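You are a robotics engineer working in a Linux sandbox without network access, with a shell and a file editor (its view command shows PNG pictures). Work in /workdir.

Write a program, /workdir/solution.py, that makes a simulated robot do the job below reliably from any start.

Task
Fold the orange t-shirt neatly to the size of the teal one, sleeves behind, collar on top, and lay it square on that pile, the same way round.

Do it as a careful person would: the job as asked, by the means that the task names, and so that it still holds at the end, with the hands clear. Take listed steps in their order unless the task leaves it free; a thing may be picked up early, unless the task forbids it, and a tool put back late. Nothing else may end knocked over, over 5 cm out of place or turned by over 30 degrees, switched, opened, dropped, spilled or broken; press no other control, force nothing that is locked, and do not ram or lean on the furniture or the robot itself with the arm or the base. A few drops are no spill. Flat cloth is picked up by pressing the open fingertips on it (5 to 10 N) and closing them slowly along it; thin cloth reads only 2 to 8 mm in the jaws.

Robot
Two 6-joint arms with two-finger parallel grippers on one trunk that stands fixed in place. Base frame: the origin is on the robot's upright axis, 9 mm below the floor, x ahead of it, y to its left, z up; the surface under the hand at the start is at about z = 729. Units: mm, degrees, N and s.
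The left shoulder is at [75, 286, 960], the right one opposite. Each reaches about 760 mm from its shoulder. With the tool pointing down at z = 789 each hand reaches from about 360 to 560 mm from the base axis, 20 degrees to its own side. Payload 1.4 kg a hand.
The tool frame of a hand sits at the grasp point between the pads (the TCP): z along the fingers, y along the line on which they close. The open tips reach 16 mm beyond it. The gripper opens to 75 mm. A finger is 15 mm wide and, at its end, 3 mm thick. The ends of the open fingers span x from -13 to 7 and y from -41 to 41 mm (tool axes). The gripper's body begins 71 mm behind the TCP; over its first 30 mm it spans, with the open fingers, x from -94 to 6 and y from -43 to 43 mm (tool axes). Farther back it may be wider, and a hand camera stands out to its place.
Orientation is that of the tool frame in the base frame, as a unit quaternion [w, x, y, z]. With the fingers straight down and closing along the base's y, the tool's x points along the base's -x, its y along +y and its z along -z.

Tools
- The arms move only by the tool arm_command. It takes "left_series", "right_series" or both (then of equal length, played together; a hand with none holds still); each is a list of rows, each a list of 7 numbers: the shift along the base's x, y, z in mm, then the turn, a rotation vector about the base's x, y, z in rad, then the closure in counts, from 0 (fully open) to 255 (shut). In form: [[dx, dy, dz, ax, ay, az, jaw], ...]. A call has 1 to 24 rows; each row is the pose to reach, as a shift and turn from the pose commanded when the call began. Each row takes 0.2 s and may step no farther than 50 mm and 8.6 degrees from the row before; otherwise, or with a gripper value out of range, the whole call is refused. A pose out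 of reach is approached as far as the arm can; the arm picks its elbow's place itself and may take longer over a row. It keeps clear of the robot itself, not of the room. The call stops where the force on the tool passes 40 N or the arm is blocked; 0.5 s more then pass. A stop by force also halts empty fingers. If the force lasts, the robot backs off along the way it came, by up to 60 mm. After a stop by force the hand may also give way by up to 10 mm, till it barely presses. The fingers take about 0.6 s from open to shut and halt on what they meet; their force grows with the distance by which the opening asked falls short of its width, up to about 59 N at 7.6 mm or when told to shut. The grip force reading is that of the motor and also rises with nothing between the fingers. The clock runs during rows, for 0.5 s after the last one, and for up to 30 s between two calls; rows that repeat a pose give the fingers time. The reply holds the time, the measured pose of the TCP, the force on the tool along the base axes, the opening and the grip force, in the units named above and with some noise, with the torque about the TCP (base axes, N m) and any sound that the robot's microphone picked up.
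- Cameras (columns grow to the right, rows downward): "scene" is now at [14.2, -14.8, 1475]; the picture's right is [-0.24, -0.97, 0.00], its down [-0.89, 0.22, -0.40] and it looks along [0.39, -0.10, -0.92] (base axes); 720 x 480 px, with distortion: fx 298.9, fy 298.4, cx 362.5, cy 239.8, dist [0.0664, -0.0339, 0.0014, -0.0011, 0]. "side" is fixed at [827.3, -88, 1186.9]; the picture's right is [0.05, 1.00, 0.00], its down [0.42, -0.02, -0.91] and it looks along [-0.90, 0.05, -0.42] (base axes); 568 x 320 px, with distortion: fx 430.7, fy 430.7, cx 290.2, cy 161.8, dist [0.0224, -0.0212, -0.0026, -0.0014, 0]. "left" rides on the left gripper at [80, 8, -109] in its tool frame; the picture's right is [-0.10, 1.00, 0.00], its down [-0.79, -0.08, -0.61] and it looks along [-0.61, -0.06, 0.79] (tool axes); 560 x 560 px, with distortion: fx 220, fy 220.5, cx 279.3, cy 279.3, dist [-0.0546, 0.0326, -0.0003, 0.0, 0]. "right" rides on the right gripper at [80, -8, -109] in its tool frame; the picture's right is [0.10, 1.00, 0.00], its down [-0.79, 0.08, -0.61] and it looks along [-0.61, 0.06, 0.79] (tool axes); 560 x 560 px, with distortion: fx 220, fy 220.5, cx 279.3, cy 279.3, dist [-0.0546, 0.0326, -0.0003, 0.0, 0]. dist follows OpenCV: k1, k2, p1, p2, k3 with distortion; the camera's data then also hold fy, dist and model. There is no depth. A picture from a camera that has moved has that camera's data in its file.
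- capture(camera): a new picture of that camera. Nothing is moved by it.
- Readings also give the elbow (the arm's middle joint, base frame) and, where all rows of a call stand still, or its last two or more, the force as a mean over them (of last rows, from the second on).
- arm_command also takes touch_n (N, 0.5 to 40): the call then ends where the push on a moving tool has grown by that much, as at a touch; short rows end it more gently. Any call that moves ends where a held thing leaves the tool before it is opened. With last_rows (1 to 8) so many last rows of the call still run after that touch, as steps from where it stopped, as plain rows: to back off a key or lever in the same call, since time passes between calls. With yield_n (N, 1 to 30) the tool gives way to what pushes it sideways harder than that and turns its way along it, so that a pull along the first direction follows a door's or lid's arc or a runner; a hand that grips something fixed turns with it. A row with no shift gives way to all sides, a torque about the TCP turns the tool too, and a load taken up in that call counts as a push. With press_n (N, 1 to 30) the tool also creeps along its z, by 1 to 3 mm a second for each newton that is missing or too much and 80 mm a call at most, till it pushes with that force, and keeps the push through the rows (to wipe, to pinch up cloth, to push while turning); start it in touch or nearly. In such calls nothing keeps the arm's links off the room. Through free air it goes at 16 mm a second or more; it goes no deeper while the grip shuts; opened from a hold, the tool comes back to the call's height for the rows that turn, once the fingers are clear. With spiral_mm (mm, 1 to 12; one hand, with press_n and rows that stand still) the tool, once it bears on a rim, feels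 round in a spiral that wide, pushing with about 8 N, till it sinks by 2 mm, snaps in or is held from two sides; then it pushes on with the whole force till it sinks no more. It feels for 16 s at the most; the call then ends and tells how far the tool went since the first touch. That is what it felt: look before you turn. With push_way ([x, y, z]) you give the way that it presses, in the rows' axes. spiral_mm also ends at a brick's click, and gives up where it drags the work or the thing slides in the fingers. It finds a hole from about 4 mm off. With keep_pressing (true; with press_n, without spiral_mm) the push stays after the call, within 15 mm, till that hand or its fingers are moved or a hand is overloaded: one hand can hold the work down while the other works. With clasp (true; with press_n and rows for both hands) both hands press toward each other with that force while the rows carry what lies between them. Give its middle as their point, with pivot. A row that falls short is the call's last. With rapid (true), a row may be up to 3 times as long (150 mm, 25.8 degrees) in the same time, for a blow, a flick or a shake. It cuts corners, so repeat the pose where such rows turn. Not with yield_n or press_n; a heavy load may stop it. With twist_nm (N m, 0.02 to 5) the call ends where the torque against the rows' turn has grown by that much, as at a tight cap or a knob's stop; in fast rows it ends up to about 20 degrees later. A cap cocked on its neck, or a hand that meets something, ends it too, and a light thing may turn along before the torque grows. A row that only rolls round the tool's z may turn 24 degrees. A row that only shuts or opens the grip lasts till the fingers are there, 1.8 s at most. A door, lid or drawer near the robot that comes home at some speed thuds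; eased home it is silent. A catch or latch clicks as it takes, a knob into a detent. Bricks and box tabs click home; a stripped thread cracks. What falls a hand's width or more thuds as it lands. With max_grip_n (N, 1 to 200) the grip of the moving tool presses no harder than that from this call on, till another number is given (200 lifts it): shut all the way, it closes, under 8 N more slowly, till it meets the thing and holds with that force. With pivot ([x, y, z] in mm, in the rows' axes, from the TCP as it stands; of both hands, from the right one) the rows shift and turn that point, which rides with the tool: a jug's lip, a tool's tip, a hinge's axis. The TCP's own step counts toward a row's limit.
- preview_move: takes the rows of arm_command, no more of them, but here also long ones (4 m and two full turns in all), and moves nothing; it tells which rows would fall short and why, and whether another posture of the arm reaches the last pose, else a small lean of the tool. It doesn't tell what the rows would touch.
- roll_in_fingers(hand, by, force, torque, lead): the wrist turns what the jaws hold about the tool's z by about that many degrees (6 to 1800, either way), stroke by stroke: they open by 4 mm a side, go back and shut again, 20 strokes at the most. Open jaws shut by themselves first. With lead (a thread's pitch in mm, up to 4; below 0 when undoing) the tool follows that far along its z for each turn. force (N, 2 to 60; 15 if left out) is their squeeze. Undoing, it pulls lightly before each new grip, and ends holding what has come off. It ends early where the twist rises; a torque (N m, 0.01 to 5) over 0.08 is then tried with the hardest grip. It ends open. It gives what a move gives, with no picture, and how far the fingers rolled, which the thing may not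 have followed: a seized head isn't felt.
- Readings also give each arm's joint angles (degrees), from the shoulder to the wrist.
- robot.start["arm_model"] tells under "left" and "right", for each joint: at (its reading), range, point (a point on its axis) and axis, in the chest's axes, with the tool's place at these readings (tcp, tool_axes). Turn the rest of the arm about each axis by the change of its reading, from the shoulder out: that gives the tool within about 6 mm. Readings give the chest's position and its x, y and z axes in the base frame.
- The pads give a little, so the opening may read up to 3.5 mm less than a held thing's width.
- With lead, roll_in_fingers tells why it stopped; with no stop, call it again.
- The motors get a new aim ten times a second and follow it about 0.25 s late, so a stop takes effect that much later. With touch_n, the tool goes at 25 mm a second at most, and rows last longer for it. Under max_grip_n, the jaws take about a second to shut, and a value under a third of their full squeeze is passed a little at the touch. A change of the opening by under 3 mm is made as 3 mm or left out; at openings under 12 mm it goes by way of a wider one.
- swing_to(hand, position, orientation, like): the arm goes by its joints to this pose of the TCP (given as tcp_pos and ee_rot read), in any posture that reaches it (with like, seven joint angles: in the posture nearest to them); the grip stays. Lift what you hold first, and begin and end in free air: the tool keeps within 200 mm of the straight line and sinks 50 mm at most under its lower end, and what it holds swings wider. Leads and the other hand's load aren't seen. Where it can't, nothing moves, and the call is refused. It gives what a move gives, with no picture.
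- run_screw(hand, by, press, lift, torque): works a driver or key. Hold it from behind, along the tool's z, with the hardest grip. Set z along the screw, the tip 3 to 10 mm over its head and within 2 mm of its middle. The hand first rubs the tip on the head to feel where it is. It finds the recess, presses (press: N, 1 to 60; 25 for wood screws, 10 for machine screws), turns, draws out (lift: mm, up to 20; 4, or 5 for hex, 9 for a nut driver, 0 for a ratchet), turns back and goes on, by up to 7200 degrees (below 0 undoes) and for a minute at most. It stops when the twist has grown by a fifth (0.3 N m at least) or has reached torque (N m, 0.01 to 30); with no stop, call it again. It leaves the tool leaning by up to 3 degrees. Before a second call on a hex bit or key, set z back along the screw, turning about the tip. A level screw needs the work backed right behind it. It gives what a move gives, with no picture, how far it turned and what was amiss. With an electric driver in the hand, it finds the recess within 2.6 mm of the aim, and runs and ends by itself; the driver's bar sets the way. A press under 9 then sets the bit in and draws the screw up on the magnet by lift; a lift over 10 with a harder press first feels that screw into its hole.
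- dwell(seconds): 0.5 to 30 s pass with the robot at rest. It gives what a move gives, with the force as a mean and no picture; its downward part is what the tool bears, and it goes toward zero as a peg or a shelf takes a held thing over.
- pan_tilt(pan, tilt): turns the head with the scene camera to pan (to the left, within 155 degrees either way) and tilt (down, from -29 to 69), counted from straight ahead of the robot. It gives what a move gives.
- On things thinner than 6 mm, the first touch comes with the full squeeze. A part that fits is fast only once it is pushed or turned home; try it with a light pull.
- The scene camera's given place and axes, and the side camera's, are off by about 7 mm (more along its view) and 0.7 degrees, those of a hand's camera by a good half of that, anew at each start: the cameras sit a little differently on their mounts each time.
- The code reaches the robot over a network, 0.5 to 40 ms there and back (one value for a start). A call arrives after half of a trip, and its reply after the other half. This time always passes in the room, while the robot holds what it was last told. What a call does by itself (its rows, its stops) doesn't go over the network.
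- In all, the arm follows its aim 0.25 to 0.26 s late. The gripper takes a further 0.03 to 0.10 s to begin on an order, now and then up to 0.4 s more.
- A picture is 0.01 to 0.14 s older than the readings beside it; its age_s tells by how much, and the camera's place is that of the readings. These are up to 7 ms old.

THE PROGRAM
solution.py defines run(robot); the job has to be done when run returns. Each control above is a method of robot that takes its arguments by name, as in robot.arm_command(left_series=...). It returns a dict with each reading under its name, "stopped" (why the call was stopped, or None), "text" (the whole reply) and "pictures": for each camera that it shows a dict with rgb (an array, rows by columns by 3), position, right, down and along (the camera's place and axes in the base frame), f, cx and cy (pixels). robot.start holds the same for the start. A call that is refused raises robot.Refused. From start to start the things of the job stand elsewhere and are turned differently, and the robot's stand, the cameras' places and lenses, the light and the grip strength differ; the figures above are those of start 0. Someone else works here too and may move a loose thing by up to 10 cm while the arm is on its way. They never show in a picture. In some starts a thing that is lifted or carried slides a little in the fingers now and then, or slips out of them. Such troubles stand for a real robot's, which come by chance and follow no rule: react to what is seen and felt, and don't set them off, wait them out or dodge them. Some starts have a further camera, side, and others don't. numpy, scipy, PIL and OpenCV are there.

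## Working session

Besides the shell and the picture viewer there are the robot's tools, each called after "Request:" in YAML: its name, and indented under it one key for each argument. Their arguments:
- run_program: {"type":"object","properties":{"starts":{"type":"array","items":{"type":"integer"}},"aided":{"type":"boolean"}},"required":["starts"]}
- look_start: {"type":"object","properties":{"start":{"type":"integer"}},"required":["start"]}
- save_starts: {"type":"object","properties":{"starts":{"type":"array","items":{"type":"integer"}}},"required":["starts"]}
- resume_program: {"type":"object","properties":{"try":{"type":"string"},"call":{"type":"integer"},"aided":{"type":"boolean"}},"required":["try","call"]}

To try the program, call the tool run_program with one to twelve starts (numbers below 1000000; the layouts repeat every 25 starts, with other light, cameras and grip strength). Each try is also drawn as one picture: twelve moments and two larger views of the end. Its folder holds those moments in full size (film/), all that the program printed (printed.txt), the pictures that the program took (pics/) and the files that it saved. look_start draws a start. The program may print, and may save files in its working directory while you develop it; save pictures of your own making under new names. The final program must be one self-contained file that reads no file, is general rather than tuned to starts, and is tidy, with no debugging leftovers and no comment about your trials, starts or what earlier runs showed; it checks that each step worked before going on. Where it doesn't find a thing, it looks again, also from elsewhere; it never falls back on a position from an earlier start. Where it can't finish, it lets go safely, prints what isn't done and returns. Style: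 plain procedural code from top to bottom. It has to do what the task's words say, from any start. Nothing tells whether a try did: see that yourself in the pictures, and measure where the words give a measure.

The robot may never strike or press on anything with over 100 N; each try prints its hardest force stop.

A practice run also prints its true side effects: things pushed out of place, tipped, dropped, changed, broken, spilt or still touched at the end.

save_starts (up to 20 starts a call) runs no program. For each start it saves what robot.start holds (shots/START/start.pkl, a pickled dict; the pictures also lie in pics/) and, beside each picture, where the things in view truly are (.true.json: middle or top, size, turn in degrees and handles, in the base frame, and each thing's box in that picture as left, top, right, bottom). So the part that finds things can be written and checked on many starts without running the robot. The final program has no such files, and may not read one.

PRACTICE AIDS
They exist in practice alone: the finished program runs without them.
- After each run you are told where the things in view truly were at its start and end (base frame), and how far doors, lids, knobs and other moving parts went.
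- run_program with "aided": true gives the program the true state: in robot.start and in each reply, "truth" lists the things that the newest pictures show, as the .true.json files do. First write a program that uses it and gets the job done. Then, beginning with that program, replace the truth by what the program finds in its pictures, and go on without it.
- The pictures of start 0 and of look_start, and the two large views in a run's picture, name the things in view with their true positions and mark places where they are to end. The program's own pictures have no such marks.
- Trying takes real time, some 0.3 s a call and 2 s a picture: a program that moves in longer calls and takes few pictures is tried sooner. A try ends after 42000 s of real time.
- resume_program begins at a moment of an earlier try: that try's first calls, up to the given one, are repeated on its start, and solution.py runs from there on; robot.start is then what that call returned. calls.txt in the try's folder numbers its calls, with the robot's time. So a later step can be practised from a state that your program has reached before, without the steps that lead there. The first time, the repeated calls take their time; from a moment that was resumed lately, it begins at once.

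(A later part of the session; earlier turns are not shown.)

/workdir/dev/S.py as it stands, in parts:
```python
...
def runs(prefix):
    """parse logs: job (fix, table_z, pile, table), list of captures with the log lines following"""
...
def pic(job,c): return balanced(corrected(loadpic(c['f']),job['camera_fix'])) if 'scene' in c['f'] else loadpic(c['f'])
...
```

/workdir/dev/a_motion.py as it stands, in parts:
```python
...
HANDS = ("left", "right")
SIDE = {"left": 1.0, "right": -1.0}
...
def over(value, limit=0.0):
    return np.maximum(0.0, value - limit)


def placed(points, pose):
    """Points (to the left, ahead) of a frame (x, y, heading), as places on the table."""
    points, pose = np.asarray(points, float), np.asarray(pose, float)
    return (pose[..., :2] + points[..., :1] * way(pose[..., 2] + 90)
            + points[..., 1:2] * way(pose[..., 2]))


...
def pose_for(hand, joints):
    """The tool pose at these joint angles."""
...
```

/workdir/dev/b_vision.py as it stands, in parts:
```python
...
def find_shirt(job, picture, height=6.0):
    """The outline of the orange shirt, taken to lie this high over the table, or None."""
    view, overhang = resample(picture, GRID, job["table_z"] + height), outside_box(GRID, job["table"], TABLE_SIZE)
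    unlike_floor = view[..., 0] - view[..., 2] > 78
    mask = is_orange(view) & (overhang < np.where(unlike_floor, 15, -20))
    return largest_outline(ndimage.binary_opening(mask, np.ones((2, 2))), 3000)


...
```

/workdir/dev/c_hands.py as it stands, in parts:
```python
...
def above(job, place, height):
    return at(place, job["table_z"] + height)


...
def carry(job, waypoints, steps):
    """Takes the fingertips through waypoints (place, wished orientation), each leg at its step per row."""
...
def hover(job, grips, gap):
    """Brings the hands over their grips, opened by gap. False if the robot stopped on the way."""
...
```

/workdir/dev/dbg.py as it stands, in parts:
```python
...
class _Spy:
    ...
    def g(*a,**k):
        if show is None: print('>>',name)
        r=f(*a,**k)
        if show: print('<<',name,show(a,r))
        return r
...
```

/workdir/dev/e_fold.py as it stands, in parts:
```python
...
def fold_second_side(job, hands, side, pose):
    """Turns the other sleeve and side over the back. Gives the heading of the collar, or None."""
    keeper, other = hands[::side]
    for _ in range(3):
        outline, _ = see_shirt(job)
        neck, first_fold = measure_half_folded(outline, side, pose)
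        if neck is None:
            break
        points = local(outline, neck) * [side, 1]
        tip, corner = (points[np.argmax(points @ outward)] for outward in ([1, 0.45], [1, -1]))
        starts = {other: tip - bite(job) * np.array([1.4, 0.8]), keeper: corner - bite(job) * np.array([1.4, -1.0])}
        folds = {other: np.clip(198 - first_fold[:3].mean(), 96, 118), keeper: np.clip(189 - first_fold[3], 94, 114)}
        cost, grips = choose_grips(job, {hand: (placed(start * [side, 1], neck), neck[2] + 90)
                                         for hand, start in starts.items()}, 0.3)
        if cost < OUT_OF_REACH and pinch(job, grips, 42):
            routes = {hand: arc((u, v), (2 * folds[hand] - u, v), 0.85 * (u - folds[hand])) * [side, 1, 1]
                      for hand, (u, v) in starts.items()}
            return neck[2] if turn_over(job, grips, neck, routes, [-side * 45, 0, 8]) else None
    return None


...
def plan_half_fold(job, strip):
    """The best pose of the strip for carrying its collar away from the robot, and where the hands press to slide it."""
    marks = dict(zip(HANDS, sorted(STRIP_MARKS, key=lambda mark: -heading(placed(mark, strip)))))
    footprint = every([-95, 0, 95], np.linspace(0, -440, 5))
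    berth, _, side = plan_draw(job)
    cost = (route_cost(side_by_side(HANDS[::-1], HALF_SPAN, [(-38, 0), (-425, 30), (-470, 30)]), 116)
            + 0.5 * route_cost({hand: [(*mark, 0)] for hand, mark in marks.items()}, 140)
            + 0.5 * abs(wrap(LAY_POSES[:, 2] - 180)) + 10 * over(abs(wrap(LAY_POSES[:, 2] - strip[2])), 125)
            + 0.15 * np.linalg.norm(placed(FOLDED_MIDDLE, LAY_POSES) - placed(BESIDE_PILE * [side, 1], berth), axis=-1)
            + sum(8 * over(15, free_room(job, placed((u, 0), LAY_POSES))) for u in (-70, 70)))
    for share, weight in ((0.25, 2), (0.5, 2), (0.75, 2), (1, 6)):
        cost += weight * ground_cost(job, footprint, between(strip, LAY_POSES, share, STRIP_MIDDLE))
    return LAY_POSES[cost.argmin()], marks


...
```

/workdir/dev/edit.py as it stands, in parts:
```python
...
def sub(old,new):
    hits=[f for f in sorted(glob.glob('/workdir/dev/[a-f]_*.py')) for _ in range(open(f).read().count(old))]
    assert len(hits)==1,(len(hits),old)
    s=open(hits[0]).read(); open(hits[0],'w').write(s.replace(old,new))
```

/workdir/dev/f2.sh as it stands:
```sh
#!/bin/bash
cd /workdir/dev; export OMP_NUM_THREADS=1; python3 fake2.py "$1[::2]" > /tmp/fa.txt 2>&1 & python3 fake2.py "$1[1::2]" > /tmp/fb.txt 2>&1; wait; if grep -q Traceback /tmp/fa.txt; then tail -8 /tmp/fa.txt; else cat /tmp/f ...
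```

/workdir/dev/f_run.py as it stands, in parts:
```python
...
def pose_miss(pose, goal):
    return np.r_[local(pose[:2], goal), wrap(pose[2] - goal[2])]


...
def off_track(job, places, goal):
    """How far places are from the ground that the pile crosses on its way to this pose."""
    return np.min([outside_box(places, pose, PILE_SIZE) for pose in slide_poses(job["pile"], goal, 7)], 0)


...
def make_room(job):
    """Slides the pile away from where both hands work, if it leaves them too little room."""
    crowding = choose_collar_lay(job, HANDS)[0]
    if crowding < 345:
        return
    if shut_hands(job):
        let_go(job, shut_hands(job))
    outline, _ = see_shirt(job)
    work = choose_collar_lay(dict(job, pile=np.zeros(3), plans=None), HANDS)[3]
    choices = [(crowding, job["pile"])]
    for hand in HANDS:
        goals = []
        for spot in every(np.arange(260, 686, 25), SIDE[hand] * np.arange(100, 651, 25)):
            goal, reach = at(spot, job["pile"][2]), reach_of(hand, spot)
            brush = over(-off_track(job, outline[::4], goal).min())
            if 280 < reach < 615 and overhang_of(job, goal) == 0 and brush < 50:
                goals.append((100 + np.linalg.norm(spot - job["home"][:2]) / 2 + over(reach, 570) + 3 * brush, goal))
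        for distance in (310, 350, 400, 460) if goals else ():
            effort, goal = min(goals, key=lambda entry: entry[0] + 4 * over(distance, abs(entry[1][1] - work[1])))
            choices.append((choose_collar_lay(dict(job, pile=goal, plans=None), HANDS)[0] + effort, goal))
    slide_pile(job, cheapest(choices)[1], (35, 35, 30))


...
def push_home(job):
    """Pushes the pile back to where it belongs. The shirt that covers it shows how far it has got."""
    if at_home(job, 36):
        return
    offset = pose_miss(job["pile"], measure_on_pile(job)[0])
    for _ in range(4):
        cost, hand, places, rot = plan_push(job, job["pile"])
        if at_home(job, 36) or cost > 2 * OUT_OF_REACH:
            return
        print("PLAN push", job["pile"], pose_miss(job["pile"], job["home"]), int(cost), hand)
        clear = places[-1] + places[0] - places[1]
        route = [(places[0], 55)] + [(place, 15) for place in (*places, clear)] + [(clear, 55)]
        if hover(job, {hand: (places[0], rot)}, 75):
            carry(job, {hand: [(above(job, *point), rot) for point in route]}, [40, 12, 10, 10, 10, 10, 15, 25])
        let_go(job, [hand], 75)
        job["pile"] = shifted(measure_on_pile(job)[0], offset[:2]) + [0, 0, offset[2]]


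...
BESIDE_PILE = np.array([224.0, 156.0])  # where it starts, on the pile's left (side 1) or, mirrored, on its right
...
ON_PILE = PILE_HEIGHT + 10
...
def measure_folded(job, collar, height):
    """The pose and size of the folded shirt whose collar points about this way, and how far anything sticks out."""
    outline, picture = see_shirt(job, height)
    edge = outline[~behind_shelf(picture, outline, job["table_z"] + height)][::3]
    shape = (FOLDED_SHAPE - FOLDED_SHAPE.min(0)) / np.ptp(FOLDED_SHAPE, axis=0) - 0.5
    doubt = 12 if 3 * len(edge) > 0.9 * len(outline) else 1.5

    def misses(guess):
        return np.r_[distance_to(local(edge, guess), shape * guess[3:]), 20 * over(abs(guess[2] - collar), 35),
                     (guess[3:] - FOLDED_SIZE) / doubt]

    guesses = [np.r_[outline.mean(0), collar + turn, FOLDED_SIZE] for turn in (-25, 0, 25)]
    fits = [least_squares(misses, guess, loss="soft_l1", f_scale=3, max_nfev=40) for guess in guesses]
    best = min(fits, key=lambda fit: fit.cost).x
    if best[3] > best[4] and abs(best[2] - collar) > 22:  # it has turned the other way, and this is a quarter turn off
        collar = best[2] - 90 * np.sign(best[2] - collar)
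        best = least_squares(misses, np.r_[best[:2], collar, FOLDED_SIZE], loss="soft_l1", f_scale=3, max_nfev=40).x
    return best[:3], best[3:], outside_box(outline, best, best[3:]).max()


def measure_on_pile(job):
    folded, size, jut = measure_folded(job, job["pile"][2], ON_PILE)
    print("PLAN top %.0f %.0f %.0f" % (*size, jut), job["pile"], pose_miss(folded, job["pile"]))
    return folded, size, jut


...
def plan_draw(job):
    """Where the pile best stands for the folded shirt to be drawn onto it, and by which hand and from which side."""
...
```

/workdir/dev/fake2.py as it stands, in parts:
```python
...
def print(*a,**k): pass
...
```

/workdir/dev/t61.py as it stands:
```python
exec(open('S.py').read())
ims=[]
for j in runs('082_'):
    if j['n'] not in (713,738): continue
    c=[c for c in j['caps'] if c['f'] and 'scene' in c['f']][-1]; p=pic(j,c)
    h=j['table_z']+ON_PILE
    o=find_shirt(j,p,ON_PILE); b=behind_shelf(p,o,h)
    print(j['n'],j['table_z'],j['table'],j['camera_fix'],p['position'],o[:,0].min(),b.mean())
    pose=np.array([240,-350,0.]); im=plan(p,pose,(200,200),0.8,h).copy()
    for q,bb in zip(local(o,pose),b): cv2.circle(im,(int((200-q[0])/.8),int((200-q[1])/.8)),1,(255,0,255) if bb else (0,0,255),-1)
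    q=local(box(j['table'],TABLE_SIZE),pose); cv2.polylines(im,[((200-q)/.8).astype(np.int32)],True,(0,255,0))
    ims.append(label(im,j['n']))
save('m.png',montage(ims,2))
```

```bash
cd /workdir/dev; cat edit.py; python3 - <<'EOF'
from edit import *
sub("""    choices = [(crowding, job["pile"])]
    for hand in HANDS:
        goals = []
""","""    berth, _, side = plan_draw(job)
    choices = [(crowding, job["pile"])]
    for hand in HANDS:
        goals = []
""")
sub("""                goals.append((100 + np.linalg.norm(spot - job["home"][:2]) / 2 + over(reach, 570) + 3 * brush, goal))
""","""                crosses_folded = off_track(dict(job, pile=goal), placed(BESIDE_PILE * [side, 1], berth), berth) < 60
                effort = 100 + np.linalg.norm(spot - job["home"][:2]) / 2 + over(reach, 570) + 3 * brush
                goals.append((effort + 200 * crosses_folded, goal))
""")
sub("doubt = 12 if 3 * len(edge) > 0.9 * len(outline) else 1.5","doubt = 12 if 3 * len(edge) > 0.9 * len(outline) else [1.5, 0.2]")
sub("""    offset = pose_miss(job["pile"], measure_on_pile(job)[0])
    for _ in range(4):""","""    offset, height = pose_miss(job["pile"], measure_on_pile(job)[0]), 15
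    for _ in range(5):""")
sub("""        route = [(places[0], 55)] + [(place, 15) for place in (*places, clear)] + [(clear, 55)]
        if hover(job, {hand: (places[0], rot)}, 75):
            carry(job, {hand: [(above(job, *point), rot) for point in route]}, [40, 12, 10, 10, 10, 10, 15, 25])
""","""        route = [(places[0], 55)] + [(place, height) for place in (*places, clear)] + [(clear, 55)]
        waypoints = {hand: [(above(job, *point), rot) for point in route]}
        if hover(job, {hand: (places[0], rot)}, 75) and not carry(job, waypoints, [40, 12, 10, 10, 10, 10, 15, 25]):
            height += 3
""")
sub("np.clip(198 - first_fold[:3].mean(), 96, 118), keeper: np.clip(189 - first_fold[3], 94, 114)","np.clip(195 - first_fold[:3].mean(), 95, 116), keeper: np.clip(186 - first_fold[3], 92, 112)")
EOF
cat > t63.py <<'EOF'
exec(open('S.py').read())
_p=print
for pre in ('081_','082_'):
  for j in runs(pre):
    c=[c for c in j['caps'] if c['f'] and 'scene' in c['f']][1]; p=pic(j,c); o=find_shirt(j,p)
    j.update(home=j['pile'],plans=None,aim={h:(*pose_for(h,[SIDE[h]*62,0,100,70,0,0]),32) for h in HANDS})
    see_shirt=lambda job:(o,p); got=[]; slide_pile=lambda job,goal,t:got.append(goal)
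    make_room(j); old=[l for c in j['caps'][:16] for l in c['lines'] if l.startswith('PLAN pile')][:1]
    _p(j['n'],j['n']%25,got,old,flush=True)
EOF
python3 t63.py; cat >> t61.py <<'EOF'
for j in runs('082_'):
    if j['n'] not in (713,738): continue
    c=[c for c in j['caps'] if c['f'] and 'scene' in c['f']][-1]; p=pic(j,c); see_shirt=lambda job,h:(find_shirt(job,p,h),p)
    print(measure_folded(j,-10,ON_PILE))
EOF
python3 t61.py
```

```text
import re,glob
def replace_def(name,new):
    """replace a top-level function in whichever part holds it"""
    for f in sorted(glob.glob('/workdir/dev/[a-f]_*.py')):
        s=open(f).read(); m=re.search(r'^def %s\(.*?(?=^\S|\Z)'%name,s,re.S|re.M)
        if m:
            new=new.strip('\n'); tail='\n\n\n' if m.end()<len(s) else '\n'
            open(f,'w').write(s[:m.start()]+(new+tail if new else '')+s[m.end():]); return
    raise KeyError(name)
def sub(old,new):
    hits=[f for f in sorted(glob.glob('/workdir/dev/[a-f]_*.py')) for _ in range(open(f).read().count(old))]
    assert len(hits)==1,(len(hits),old)
    s=open(hits[0]).read(); open(hits[0],'w').write(s.replace(old,new))
703 3 [] []
705 5 [] []
707 7 [] []
708 8 [] []
711 11 [] []
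712 12 [array([ 485. , -300. ,  -22.4])] ["PLAN pile [472.64 -74.52 -22.26] [ 485.   -350.    -22.26] 14 {'right': array([0., 0.])}"]
713 13 [] []
718 18 [] []
719 19 [array([714.6, 158.7,  33.4])] ["PLAN pile [714.73 158.7   33.38] [610.   575.    33.38] 130 {'left': array([ 40., -25.])}"]
720 20 [array([ 635., -150.,   35.])] ["PLAN pile [654.36  77.61  35.14] [510.   500.    35.14] 54 {'left': array([40.,  0.])}"]
735 10 [] []
744 19 [array([713.2, 158.5,  33.5])] ["PLAN pile [713.03 158.37  33.59] [610.   575.    33.59] 128 {'left': array([ 40., -25.])}"]
707 7 [] []
713 13 [] []
719 19 [array([585. , 600. ,  33.5])] ["PLAN pile [714.33 158.65  33.4 ] [585.  600.   33.4] 128 {'left': array([40.,  0.])}"]
720 20 [array([ 635. , -150. ,   35.1])] ["PLAN pile [654.5   78.27  35.02] [510.   500.    35.02] 54 {'left': array([40.,  0.])}"]
734 9 [] []
736 11 [] []
738 13 [] []
741 16 [array([ 660. , -300. ,   20.1])] ["PLAN pile [683.46 -24.03  19.95] [ 660.   -300.     19.95] 131 {'right': array([-40., -65.])}"]
742 17 [] []
746 21 [] []
749 24 [] []
760 10 [array([ 460. , -500. ,  -55.2])] ["PLAN pile [ 461.69 -310.45  -55.38] [ 460.   -500.    -55.38] 3 {'right': array([-20.,  30.])}"]
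713 718.4638268086596 [ 495.  -116.8  -44. ] [ 8.2  1.4  8.2 -0.   0.3 -0.5] [  27.7   -8.1 1474.8] 186.0 0.2994011976047904
738 723.9890614537424 [ 492.9 -126.8  -45. ] [ 5.3  7.4 -5.2 -0.7 -0.5 -0.5] [  15.8   -5.2 1483.4] 186.0 0.3009118541033435
(array([ 241.7, -355.9,   -6.3]), array([201.7, 216.9]), np.float64(5.752630669824782))
(array([ 250.1, -360.9,   -3.1]), array([184.6, 217. ]), np.float64(2.8960968896247863))
```

```bash
cd /workdir/dev; python3 - <<'EOF'
from edit import *
sub("effort + 200 * crosses_folded","effort + 110 * crosses_folded")
EOF
cat > t63.py <<'EOF'
exec(open('S.py').read())
_p=print; _c=cheapest
for pre in ('081_','082_'):
  for j in runs(pre):
    if j['n'] not in (712,719,720,744,741,760): continue
    c=[c for c in j['caps'] if c['f'] and 'scene' in c['f']][1]; p=pic(j,c); o=find_shirt(j,p)
    j.update(home=j['pile'],plans=None,aim={h:(*pose_for(h,[SIDE[h]*62,0,100,70,0,0]),32) for h in HANDS})
    see_shirt=lambda job:(o,p); got=[]; slide_pile=lambda job,goal,t:got.append(goal)
    def cheapest(ch):
        global last; last=list(ch); return _c(last)
    make_room(j)
    _p(j['n'],got,[(int(c),g[:2].astype(int).tolist()) for c,g in last],plan_draw(j),flush=True)
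EOF
python3 t63.py
```

```text
712 [array([ 485. , -300. ,  -22.4])] [(860, [472, -74]), (523, [635, 325]), (539, [610, 425]), (539, [610, 425]), (591, [635, 475]), (266, [485, -300]), (279, [485, -350]), (353, [660, -375]), (353, [660, -375])] (array([472.7, -74.5, -22.4]), 'left', 1)
719 [array([610. , 575. ,  33.4])] [(1219, [714, 158]), (1542, [660, 425]), (1321, [635, 475]), (1246, [610, 525]), (1148, [610, 575])] (array([581.1,  70.7,  33.4]), 'left', 1)
720 [array([ 635., -150.,   35.])] [(928, [654, 77]), (772, [610, 350]), (557, [610, 400]), (512, [585, 450]), (488, [510, 500]), (428, [635, -150]), (428, [635, -150]), (428, [635, -150]), (428, [635, -150])] (array([490.3, -37.1,  35. ]), 'right', 1)
744 [array([610. , 575. ,  33.5])] [(1214, [713, 158]), (1516, [660, 425]), (1298, [635, 475]), (1223, [610, 525]), (1127, [610, 575])] (array([579.8,  70.2,  33.5]), 'left', 1)
719 [array([585. , 600. ,  33.5])] [(1215, [714, 158]), (1536, [660, 425]), (1317, [635, 475]), (1231, [610, 525]), (1120, [585, 600])] (array([580.7,  70.3,  33.5]), 'left', 1)
720 [array([ 635. , -150. ,   35.1])] [(922, [654, 78]), (776, [610, 350]), (560, [610, 400]), (514, [585, 450]), (491, [510, 500]), (428, [635, -150]), (428, [635, -150]), (428, [635, -150]), (428, [635, -150])] (array([491. , -36.7,  35.1]), 'right', 1)
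741 [array([ 660. , -300. ,   20.1])] [(500, [683, -24]), (501, [610, 350]), (492, [610, 375]), (488, [610, 425]), (529, [535, 500]), (314, [660, -300]), (314, [660, -300]), (314, [660, -300]), (314, [660, -300])] (array([495.4, -92.9,  20.1]), 'right', 1)
760 [array([ 460. , -500. ,  -55.2])] [(718, [461, -310]), (465, [460, -400]), (431, [460, -450]), (391, [460, -500]), (404, [460, -550])] (array([ 461.7, -310.4,  -55.2]), 'right', 1)
```

```bash
cd /workdir/dev; python3 smoke.py | tail -5; ./f2.sh "[0,13,19,20]" | cut -c1-250; ./final.sh; mkdir -p bak/r83; cp [a-f]_*.py ../solution.py bak/r83/
```

```text
[ 573.8 -359.3  130. ]
| trail c[12, 712] r59 j4 t[10, 10] | low c[9] r121 j4 t[12] ['left'] [None, 'left']
{'left': array([346.8, 136.2]), 'right': array([ 346.8, -136.2])}
(('left', 'right'), 'right', array([560.,  20.,   0.]), 1)
ok
 0 t l | S1a c[17] r52 j4 | S1a c[12] r138 j4 | S2 c[8] r74 j5 | H c[188,63] r19 j4 [552 -74  25]True 1| T c[] r404 j6 
13 t l | S1a c[17] r52 j4 | S1a c[12] r138 j5 | S2 c[8] r74 j6 | H c[192,45] r20 j6 [563 -29   5]True 2| T c[] r370 j10 
19 t r | S1a c[10] r53 j4 | S1a c[22] r32 j4 | S2 c[14] r90 j4 | H c[14867,116] r21 j4 [481  75 310]True 3| T c[] r256 j-18 
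20 a r | S1t c[5] r30 j-29 | S1t c[10] r128 j4 | S1t c[10] r128 j4 | S2 c[13] r103 j4 | H c[7645,121] r18 j4 [457 -42 305]True 3| T c[] r281 j7 
1830 lines; longest 120 ; over 120: 0
1823:            print("Not done: the pile is not back in its place.")
1829:    print(f"Not done: {undone}." if undone else "The t-shirt lies folded on the pile.")
```

```bash
cd /workdir; cmp solution.py dev/bak/r83/solution.py && echo same; grep -c PLAN solution.py; grep -n "^LAST_RETRY\|^PATIENCE" solution.py; ls -d runs/08[2-9]* | tail -3
```

```text
same
0
1754:LAST_RETRY = 1200.0  # seconds after which the shirt is no longer taken off the pile to be folded anew
1755:PATIENCE = 2000.0  # seconds after which no new attempt is begun
runs/082_start746
runs/082_start749
runs/082_start760
```

Request:
run_program:
  starts: [787,788,789,790,791,792,793,794,795,796,797,798]

```text
start 787: the program ran to its end; ended at 373 s after 175 calls; force stops 0; side effects: none; picture: runs/083_start787/film.png
truly, at the start (base frame, mm): orange t-shirt middle [381.0, 243.0, 741.0], its own corners (two of the hem, then the upper outer ends) [[348.0, 226.0, 712.0], [395.0, 223.0, 712.0], [450.0, 182.0, 712.0], [339.0, 329.0, 712.0]], the middle of its top edge [433.0, 282.0, 712.0], 20% lying open; folded teal t-shirt middle [473.0, -75.0, 742.0], turned -112.0 degrees; folded blue t-shirt middle [472.0, -69.0, 721.0], turned -115.0 degrees
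truly, at the end (base frame, mm): orange t-shirt middle [479.0, -80.0, 764.0], its own corners (two of the hem, then the upper outer ends) [[559.0, -82.0, 759.0], [570.0, -117.0, 761.0], [454.0, -90.0, 760.0], [485.0, -136.0, 770.0]], the middle of its top edge [581.0, -119.0, 773.0], 27% lying open
The t-shirt lies folded on the pile.

start 788: the program ran to its end; ended at 362 s after 186 calls; force stops 0; side effects: none; picture: runs/083_start788/film.png
truly, at the start (base frame, mm): orange t-shirt middle [502.0, 3.0, 747.0], its own corners (two of the hem, then the upper outer ends) [[478.0, 32.0, 718.0], [486.0, -15.0, 718.0], [458.0, -77.0, 718.0], [576.0, 63.0, 718.0]], the middle of its top edge [552.0, -39.0, 718.0], 21% lying open; folded teal t-shirt middle [207.0, -337.0, 748.0], turned -104.0 degrees; folded blue t-shirt middle [203.0, -335.0, 727.0], turned -106.0 degrees
truly, at the end (base frame, mm): orange t-shirt middle [232.0, -357.0, 771.0], its own corners (two of the hem, then the upper outer ends) [[325.0, -348.0, 764.0], [332.0, -409.0, 774.0], [237.0, -315.0, 772.0], [254.0, -408.0, 779.0]], the middle of its top edge [337.0, -371.0, 776.0], 25% lying open; folded teal t-shirt middle [234.0, -349.0, 748.0], turned -92.0 degrees; folded blue t-shirt middle [234.0, -346.0, 727.0], turned -96.0 degrees
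The t-shirt lies folded on the pile.

start 789: the program ran to its end; ended at 305 s after 159 calls; force stops 0; side effects: none; picture: runs/083_start789/film.png
truly, at the start (base frame, mm): orange t-shirt middle [299.0, -94.0, 750.0], its own corners (two of the hem, then the upper outer ends) [[263.0, -103.0, 721.0], [309.0, -116.0, 721.0], [353.0, -168.0, 721.0], [276.0, -1.0, 721.0]], the middle of its top edge [358.0, -67.0, 721.0], 21% lying open; folded teal t-shirt middle [442.0, -596.0, 751.0], turned -65.0 degrees; folded blue t-shirt middle [439.0, -596.0, 730.0], turned -68.0 degrees
truly, at the end (base frame, mm): orange t-shirt middle [444.0, -603.0, 774.0], its own corners (two of the hem, then the upper outer ends) [[498.0, -527.0, 774.0], [528.0, -593.0, 772.0], [408.0, -647.0, 766.0], [470.0, -618.0, 782.0]], the middle of its top edge [557.0, -573.0, 760.0], 28% lying open; folded teal t-shirt middle [442.0, -597.0, 751.0], turned -65.0 degrees; folded blue t-shirt middle [438.0, -597.0, 730.0], turned -68.0 degrees
The t-shirt lies folded on the pile.

start 790: the program ran to its end; ended at 1548 s after 753 calls; force stops 0; side effects: none; picture: runs/083_start790/film.png
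truly, at the start (base frame, mm): orange t-shirt middle [423.0, -165.0, 751.0], its own corners (two of the hem, then the upper outer ends) [[391.0, -181.0, 722.0], [438.0, -184.0, 722.0], [492.0, -225.0, 722.0], [382.0, -79.0, 722.0]], the middle of its top edge [476.0, -125.0, 722.0], 21% lying open
truly, at the end (base frame, mm): orange t-shirt middle [489.0, -650.0, 775.0], its own corners (two of the hem, then the upper outer ends) [[555.0, -564.0, 767.0], [598.0, -654.0, 773.0], [430.0, -684.0, 778.0], [532.0, -663.0, 771.0]], the middle of its top edge [599.0, -621.0, 770.0], 27% lying open; folded teal t-shirt middle [515.0, -638.0, 752.0], turned -61.0 degrees; folded blue t-shirt middle [510.0, -639.0, 731.0], turned -63.0 degrees
Not done: the t-shirt does not lie neatly on the pile.

start 791: the program ran to its end; ended at 389 s after 182 calls; force stops 0; side effects: none; picture: runs/083_start791/film.png
truly, at the start (base frame, mm): orange t-shirt middle [381.0, 139.0, 742.0], its own corners (two of the hem, then the upper outer ends) [[349.0, 122.0, 713.0], [396.0, 119.0, 713.0], [450.0, 79.0, 713.0], [338.0, 224.0, 713.0]], the middle of its top edge [432.0, 179.0, 713.0], 21% lying open
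truly, at the end (base frame, mm): orange t-shirt middle [678.0, -31.0, 765.0], its own corners (two of the hem, then the upper outer ends) [[758.0, 27.0, 761.0], [777.0, -24.0, 764.0], [674.0, 22.0, 762.0], [702.0, -64.0, 771.0]], the middle of its top edge [785.0, 1.0, 756.0], 27% lying open
The t-shirt lies folded on the pile.

start 792: the program ran to its end; ended at 663 s after 330 calls; force stops 0; side effects: none; picture: runs/083_start792/film.png
truly, at the start (base frame, mm): orange t-shirt middle [589.0, 38.0, 753.0], its own corners (two of the hem, then the upper outer ends) [[559.0, 59.0, 724.0], [580.0, 16.0, 724.0], [571.0, -51.0, 724.0], [643.0, 118.0, 724.0]], the middle of its top edge [649.0, 13.0, 724.0], 21% lying open; folded teal t-shirt middle [313.0, -201.0, 754.0], turned -160.0 degrees; folded blue t-shirt middle [318.0, -193.0, 733.0], turned -163.0 degrees
truly, at the end (base frame, mm): orange t-shirt middle [314.0, -202.0, 776.0], its own corners (two of the hem, then the upper outer ends) [[356.0, -262.0, 773.0], [325.0, -308.0, 774.0], [293.0, -208.0, 774.0], [283.0, -236.0, 781.0]], the middle of its top edge [327.0, -314.0, 778.0], 27% lying open; folded teal t-shirt middle [316.0, -205.0, 754.0], turned -160.0 degrees; folded blue t-shirt middle [321.0, -205.0, 733.0], turned -161.0 degrees
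The t-shirt lies folded on the pile.

start 793: the program ran to its end; ended at 342 s after 179 calls; force stops 0; side effects: none; picture: runs/083_start793/film.png
truly, at the start (base frame, mm): orange t-shirt middle [439.0, 54.0, 753.0], its own corners (two of the hem, then the upper outer ends) [[402.0, 52.0, 724.0], [444.0, 30.0, 724.0], [477.0, -29.0, 724.0], [435.0, 150.0, 724.0]], the middle of its top edge [502.0, 69.0, 724.0], 21% lying open; folded teal t-shirt middle [450.0, -296.0, 754.0], turned -120.0 degrees; folded blue t-shirt middle [449.0, -287.0, 733.0], turned -123.0 degrees
truly, at the end (base frame, mm): orange t-shirt middle [449.0, -295.0, 776.0], its own corners (two of the hem, then the upper outer ends) [[546.0, -304.0, 770.0], [531.0, -368.0, 776.0], [475.0, -282.0, 770.0], [427.0, -342.0, 786.0]], the middle of its top edge [541.0, -361.0, 782.0], 29% lying open; folded teal t-shirt middle [450.0, -296.0, 754.0], turned -120.0 degrees; folded blue t-shirt middle [449.0, -287.0, 733.0], turned -123.0 degrees
The t-shirt lies folded on the pile.

start 794: the program ran to its end; ended at 531 s after 247 calls; force stops 0; side effects: none; picture: runs/083_start794/film.png
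truly, at the start (base frame, mm): orange t-shirt middle [437.0, 367.0, 758.0], its own corners (two of the hem, then the upper outer ends) [[419.0, 335.0, 730.0], [460.0, 359.0, 730.0], [527.0, 356.0, 729.0], [354.0, 415.0, 729.0]], the middle of its top edge [458.0, 429.0, 730.0], 21% lying open
truly, at the end (base frame, mm): orange t-shirt middle [722.0, 156.0, 782.0], its own corners (two of the hem, then the upper outer ends) [[778.0, 212.0, 776.0], [809.0, 156.0, 780.0], [729.0, 138.0, 774.0], [761.0, 121.0, 786.0]], the middle of its top edge [819.0, 210.0, 765.0], 27% lying open
The t-shirt lies folded on the pile.

start 795: the program ran to its end; ended at 806 s after 365 calls; force stops 0; side effects: none; picture: runs/083_start795/film.png
truly, at the start (base frame, mm): orange t-shirt middle [311.0, 167.0, 745.0], its own corners (two of the hem, then the upper outer ends) [[299.0, 132.0, 717.0], [335.0, 162.0, 717.0], [403.0, 169.0, 716.0], [222.0, 201.0, 716.0]], the middle of its top edge [322.0, 231.0, 717.0], 21% lying open; folded teal t-shirt middle [661.0, 78.0, 746.0], turned -55.0 degrees; folded blue t-shirt middle [657.0, 78.0, 725.0], turned -58.0 degrees
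truly, at the end (base frame, mm): orange t-shirt middle [650.0, 62.0, 767.0], its own corners (two of the hem, then the upper outer ends) [[714.0, 131.0, 763.0], [743.0, 90.0, 769.0], [645.0, 106.0, 766.0], [673.0, 40.0, 780.0]], the middle of its top edge [758.0, 108.0, 758.0], 29% lying open
The t-shirt lies folded on the pile.

start 796: the program ran to its end; ended at 310 s after 156 calls; force stops 0; side effects: none; picture: runs/083_start796/film.png
truly, at the start (base frame, mm): orange t-shirt middle [434.0, 268.0, 746.0], its own corners (two of the hem, then the upper outer ends) [[398.0, 275.0, 717.0], [433.0, 244.0, 717.0], [451.0, 179.0, 717.0], [453.0, 362.0, 717.0]], the middle of its top edge [499.0, 268.0, 717.0], 21% lying open; folded teal t-shirt middle [458.0, -170.0, 747.0], turned -94.0 degrees; folded blue t-shirt middle [457.0, -169.0, 726.0], turned -96.0 degrees
truly, at the end (base frame, mm): orange t-shirt middle [455.0, -168.0, 768.0], its own corners (two of the hem, then the upper outer ends) [[530.0, -155.0, 765.0], [526.0, -186.0, 766.0], [472.0, -130.0, 766.0], [478.0, -218.0, 771.0]], the middle of its top edge [580.0, -175.0, 749.0], 28% lying open
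The t-shirt lies folded on the pile.

start 797: the program ran to its end; ended at 996 s after 471 calls; force stops 0; side effects: none; picture: runs/083_start797/film.png
truly, at the start (base frame, mm): orange t-shirt middle [414.0, -101.0, 748.0], its own corners (two of the hem, then the upper outer ends) [[377.0, -99.0, 719.0], [416.0, -125.0, 719.0], [442.0, -188.0, 719.0], [420.0, -6.0, 719.0]], the middle of its top edge [478.0, -93.0, 719.0], 21% lying open; folded teal t-shirt middle [489.0, -416.0, 749.0], turned -63.0 degrees; folded blue t-shirt middle [486.0, -417.0, 728.0], turned -65.0 degrees
truly, at the end (base frame, mm): orange t-shirt middle [489.0, -415.0, 771.0], its own corners (two of the hem, then the upper outer ends) [[564.0, -366.0, 767.0], [581.0, -397.0, 772.0], [497.0, -356.0, 769.0], [520.0, -459.0, 773.0]], the middle of its top edge [593.0, -375.0, 760.0], 27% lying open; folded teal t-shirt middle [489.0, -416.0, 749.0], turned -63.0 degrees; folded blue t-shirt middle [486.0, -417.0, 728.0], turned -65.0 degrees
The t-shirt lies folded on the pile.

start 798: the program ran to its end; ended at 415 s after 211 calls; force stops 0; side effects: none; picture: runs/083_start798/film.png
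truly, at the start (base frame, mm): orange t-shirt middle [519.0, -94.0, 745.0], its own corners (two of the hem, then the upper outer ends) [[483.0, -98.0, 717.0], [526.0, -118.0, 717.0], [562.0, -175.0, 716.0], [511.0, 1.0, 716.0]], the middle of its top edge [582.0, -76.0, 717.0], 21% lying open; folded teal t-shirt middle [464.0, -458.0, 746.0], turned -110.0 degrees; folded blue t-shirt middle [462.0, -451.0, 725.0], turned -113.0 degrees
truly, at the end (base frame, mm): orange t-shirt middle [464.0, -451.0, 768.0], its own corners (two of the hem, then the upper outer ends) [[560.0, -467.0, 764.0], [544.0, -529.0, 767.0], [441.0, -495.0, 768.0], [462.0, -504.0, 777.0]], the middle of its top edge [565.0, -493.0, 762.0], 27% lying open; folded teal t-shirt middle [464.0, -458.0, 746.0], turned -110.0 degrees; folded blue t-shirt middle [462.0, -451.0, 725.0], turned -113.0 degrees
The t-shirt lies folded on the pile.
```

```bash
cd /workdir/dev; cat ends.py; cat story.py; cat draws.py; cat zoom.py
```

```text
"""ends.py RUN "{start:(table_z,dx,dy,dturn)}": last picture of unaided runs against the pile's outline"""
exec(open('S.py').read())
Z=eval(sys.argv[2]); ims=[]; N=int(sys.argv[3]) if len(sys.argv)>3 else 330
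for n,(z,*mv) in Z.items():
    fs=sorted(glob.glob(f'/workdir/runs/{sys.argv[1]}_start{n}/pics/*scene.png'),key=lambda f:int(os.path.basename(f).split('_')[0]))
    fs=[f for f in fs if not os.path.basename(f).startswith('000')]
    j={'table_z':z,'pile':None}; P=balanced(loadpic(fs[-1]))
    P0=next(p for p in (loadpic(f) for f in fs) if np.allclose(p['along'],P['along'],atol=.01)); P0=balanced(P0)
    j['pile']=find_pile(j,P0); j['table']=find_table(j,P0); j['pile']=j['pile']+(mv or 0)
    see_shirt=lambda job,h:(find_shirt(job,P,h),P); f,size,jut=measure_folded(j,j['pile'][2],ON_PILE); o=local(see_shirt(j,ON_PILE)[0],j['pile'])
    print(n,'size',size.round(),'miss',pose_miss(f,j['pile']).round(),'jut %.0f'%jut,'collar',collar_offset(P,shifted(f,(0,size[1]/2)),z+ON_PILE+4),'extreme edges vs pile',(np.r_[o.max(0),-o.min(0)]-[94.5,114.5,94.5,114.5]).round())
    H=155; im=plan(P,j['pile'],(H,H),2*H/N,z+ON_PILE)[:N,:N].copy(); q=lambda v:tuple((N/2+np.array(v)*N/2/H).astype(int).tolist())
    cv2.rectangle(im,q((-94.5,-114.5)),q((94.5,114.5)),(0,0,255)); ims.append(label(im,n))
save('m.png',montage(ims,4))
"""story.py RUN START z [first last step]: plan views of an unaided run's scene pictures"""
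exec(open('S.py').read())
fs=sorted(glob.glob(f'/workdir/runs/{sys.argv[1]}_start{sys.argv[2]}/pics/*scene.png'),key=lambda f:int(os.path.basename(f).split('_')[0]))
a=[int(x) for x in sys.argv[4:]] or [12,999,1]; ims=[]
for f in fs[slice(*a)]:
    ims.append(label(plan(loadpic(f),[500,-90,0],(480,330),7,float(sys.argv[3])).copy(),os.path.basename(f).split('_')[0]))
print(len(fs)); save('m.png',montage(ims,11))
"""draws.py "[(run,start,z),...]": packet pictures beside/on the pile in unaided runs"""
exec(open('S.py').read())
ims=[]; N=150
for r,n,z in eval(sys.argv[1]):
    fs=sorted(glob.glob(f'/workdir/runs/{r:03d}_start{n}/pics/*scene.png'),key=lambda f:int(os.path.basename(f).split('_')[0]))[1:]
    j={'table_z':z,'pile':None}; P0=balanced(loadpic(fs[0])); j['pile']=find_pile(j,P0); j['table']=find_table(j,P0); S=[]; last=-9; pile=j['pile']
    for f in fs[14:]:
        k=int(os.path.basename(f).split('_')[0]); new=k-last>1; last=k
        if not new: continue
        P=balanced(loadpic(f)); o=find_shirt(j,P,20)
        if o is None: continue
        (c,(a,b),_)=cv2.minAreaRect(o.astype(np.float32))
        if not(160<min(a,b) and max(a,b)<290 and cv2.contourArea(o.astype(np.float32))>.74*a*b): S.append(None); continue
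        t=is_teal(resample(P,GRID[::3,::3],z+34)).sum()*36
        if t>22000: pile=find_pile(dict(j,pile=pile),P); pile=j['pile'] if pile is None else pile
        S.append((k,P,o.mean(0),t<22000,pile))
    for i,s in enumerate(S):
        nx=S[i+1] if i+1<len(S) else None
        if s and i and S[i-1] and (s[3] or (nx and nx[3]) ):
            k,P,c,on,pile=s; h=ON_PILE if on else 12; see_shirt=lambda job,h:(find_shirt(job,P,h),P); f,size,jut=measure_folded(j,pile[2],h); m=pose_miss(f,pile)
            im=plan(P,pile if on else np.r_[f[:2],pile[2]],(160,160),320/N,z+h)[:N,:N].copy(); q=lambda v:tuple((N/2+np.array(v)*N/320).astype(int).tolist())
            if on: cv2.rectangle(im,q((-94.5,-114.5)),q((94.5,114.5)),(0,0,255)); cv2.putText(im,'%d,%d,%d c%d'%(*m.round(),collar_offset(P,shifted(f,(0,size[1]/2)),z+56)),(30,95),0,.4,(0,0,0))
            cv2.putText(im,'%dx%d j%d'%(*size,jut),(30,80),0,.4,(0,0,0)); ims.append(label(im,'%d #%d +%d'%(n,k,k-S[i-1][0])))
save('m.png',montage(ims,10))
"""zoom.py "[(run,start,z,[picture numbers]),...]" size cols"""
exec(open('S.py').read())
ims=[]; N=int(sys.argv[2])
for r,n,z,ks in eval(sys.argv[1]):
    fs={int(os.path.basename(f).split('_')[0]):f for f in glob.glob(f'/workdir/runs/{r:03d}_start{n}/pics/*scene.png')}; K=sorted(fs)
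    j={'table_z':z,'pile':None}; P0=balanced(loadpic(fs[K[1]])); j['pile']=find_pile(j,P0); j['table']=find_table(j,P0)
    for k in K:
        if k in ks and k-1 not in fs:
            P=balanced(loadpic(fs[k])); o=find_shirt(j,P,8)
            if o is not None: ims.append(label(plan(P,np.r_[(o.min(0)+o.max(0))/2,0],(260,260),520/N,z+8)[:N,:N].copy(),'%d #%d'%(n,k)))
save('m.png',montage(ims,int(sys.argv[3])))
```

```bash
cd /workdir/dev; python3 ends.py 083 "{787:(711,),788:(717,27,-12,12),789:(720,),790:(721,),791:(712,),792:(723,3,-4,0),793:(723,),794:(728,),795:(715,),796:(716,),797:(718,),798:(715,)}" 380
```

```text
787 size [193. 230.] miss [-5. 14.  7.] jut 10 collar 20 extreme edges vs pile [15. 20. 10. -7.]
788 size [176. 217.] miss [-9.  3.  1.] jut 1 collar 12 extreme edges vs pile [-13.  -6.   3. -58.]
789 size [195. 218.] miss [-7.  7. -4.] jut 7 collar 16 extreme edges vs pile [  3.   4.  15. -10.]
790 size [214. 215.] miss [  1. -18.  -1.] jut 7 collar 12 extreme edges vs pile [ 19. -19.  18.  14.]
791 size [191. 230.] miss [-4. -2.  0.] jut 6 collar 6 extreme edges vs pile [3. 4. 6. 7.]
792 size [186. 228.] miss [-3.  4.  0.] jut 5 collar 14 extreme edges vs pile [-2.  5.  7. -1.]
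793 size [199. 223.] miss [3. 7. 5.] jut 12 collar 8 extreme edges vs pile [21.  6.  8. -5.]
794 size [180. 226.] miss [-7. 10. -5.] jut 6 collar 2 extreme edges vs pile [-3. 14.  6. -8.]
795 size [202. 223.] miss [-10.  -9.  -4.] jut 5 collar 8 extreme edges vs pile [ -1. -10.  17.  10.]
796 size [185. 232.] miss [1. 3. 5.] jut 5 collar 2 extreme edges vs pile [ 3. 16.  2.  4.]
797 size [204. 224.] miss [ 2.  8. -4.] jut 5 collar 10 extreme edges vs pile [ 12.   9.  16. -10.]
798 size [186. 225.] miss [ 6.  6. -2.] jut 4 collar 4 extreme edges vs pile [ 8.  9. -6. -5.]
```

View /workdir/tmp/m.png

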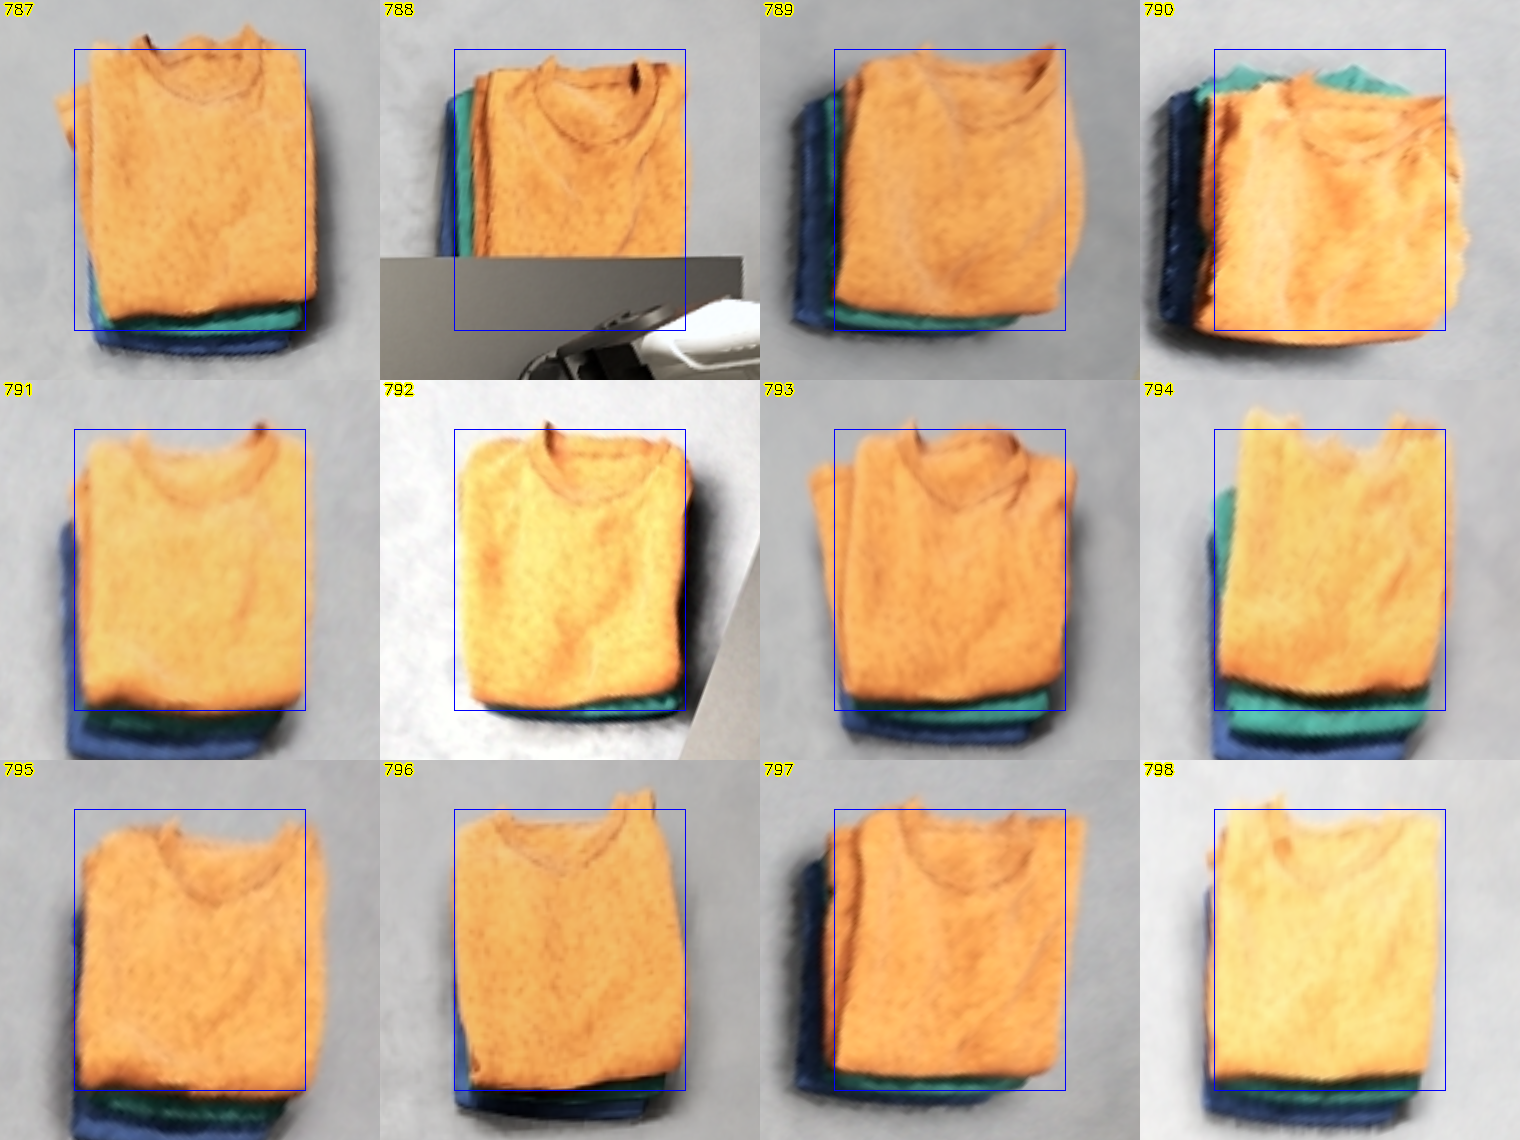

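```bash
cd /workdir/dev; python3 draws.py "[(83,790,721),(83,797,718),(83,795,715),(83,792,723)]"
```

```text
(no output)
```

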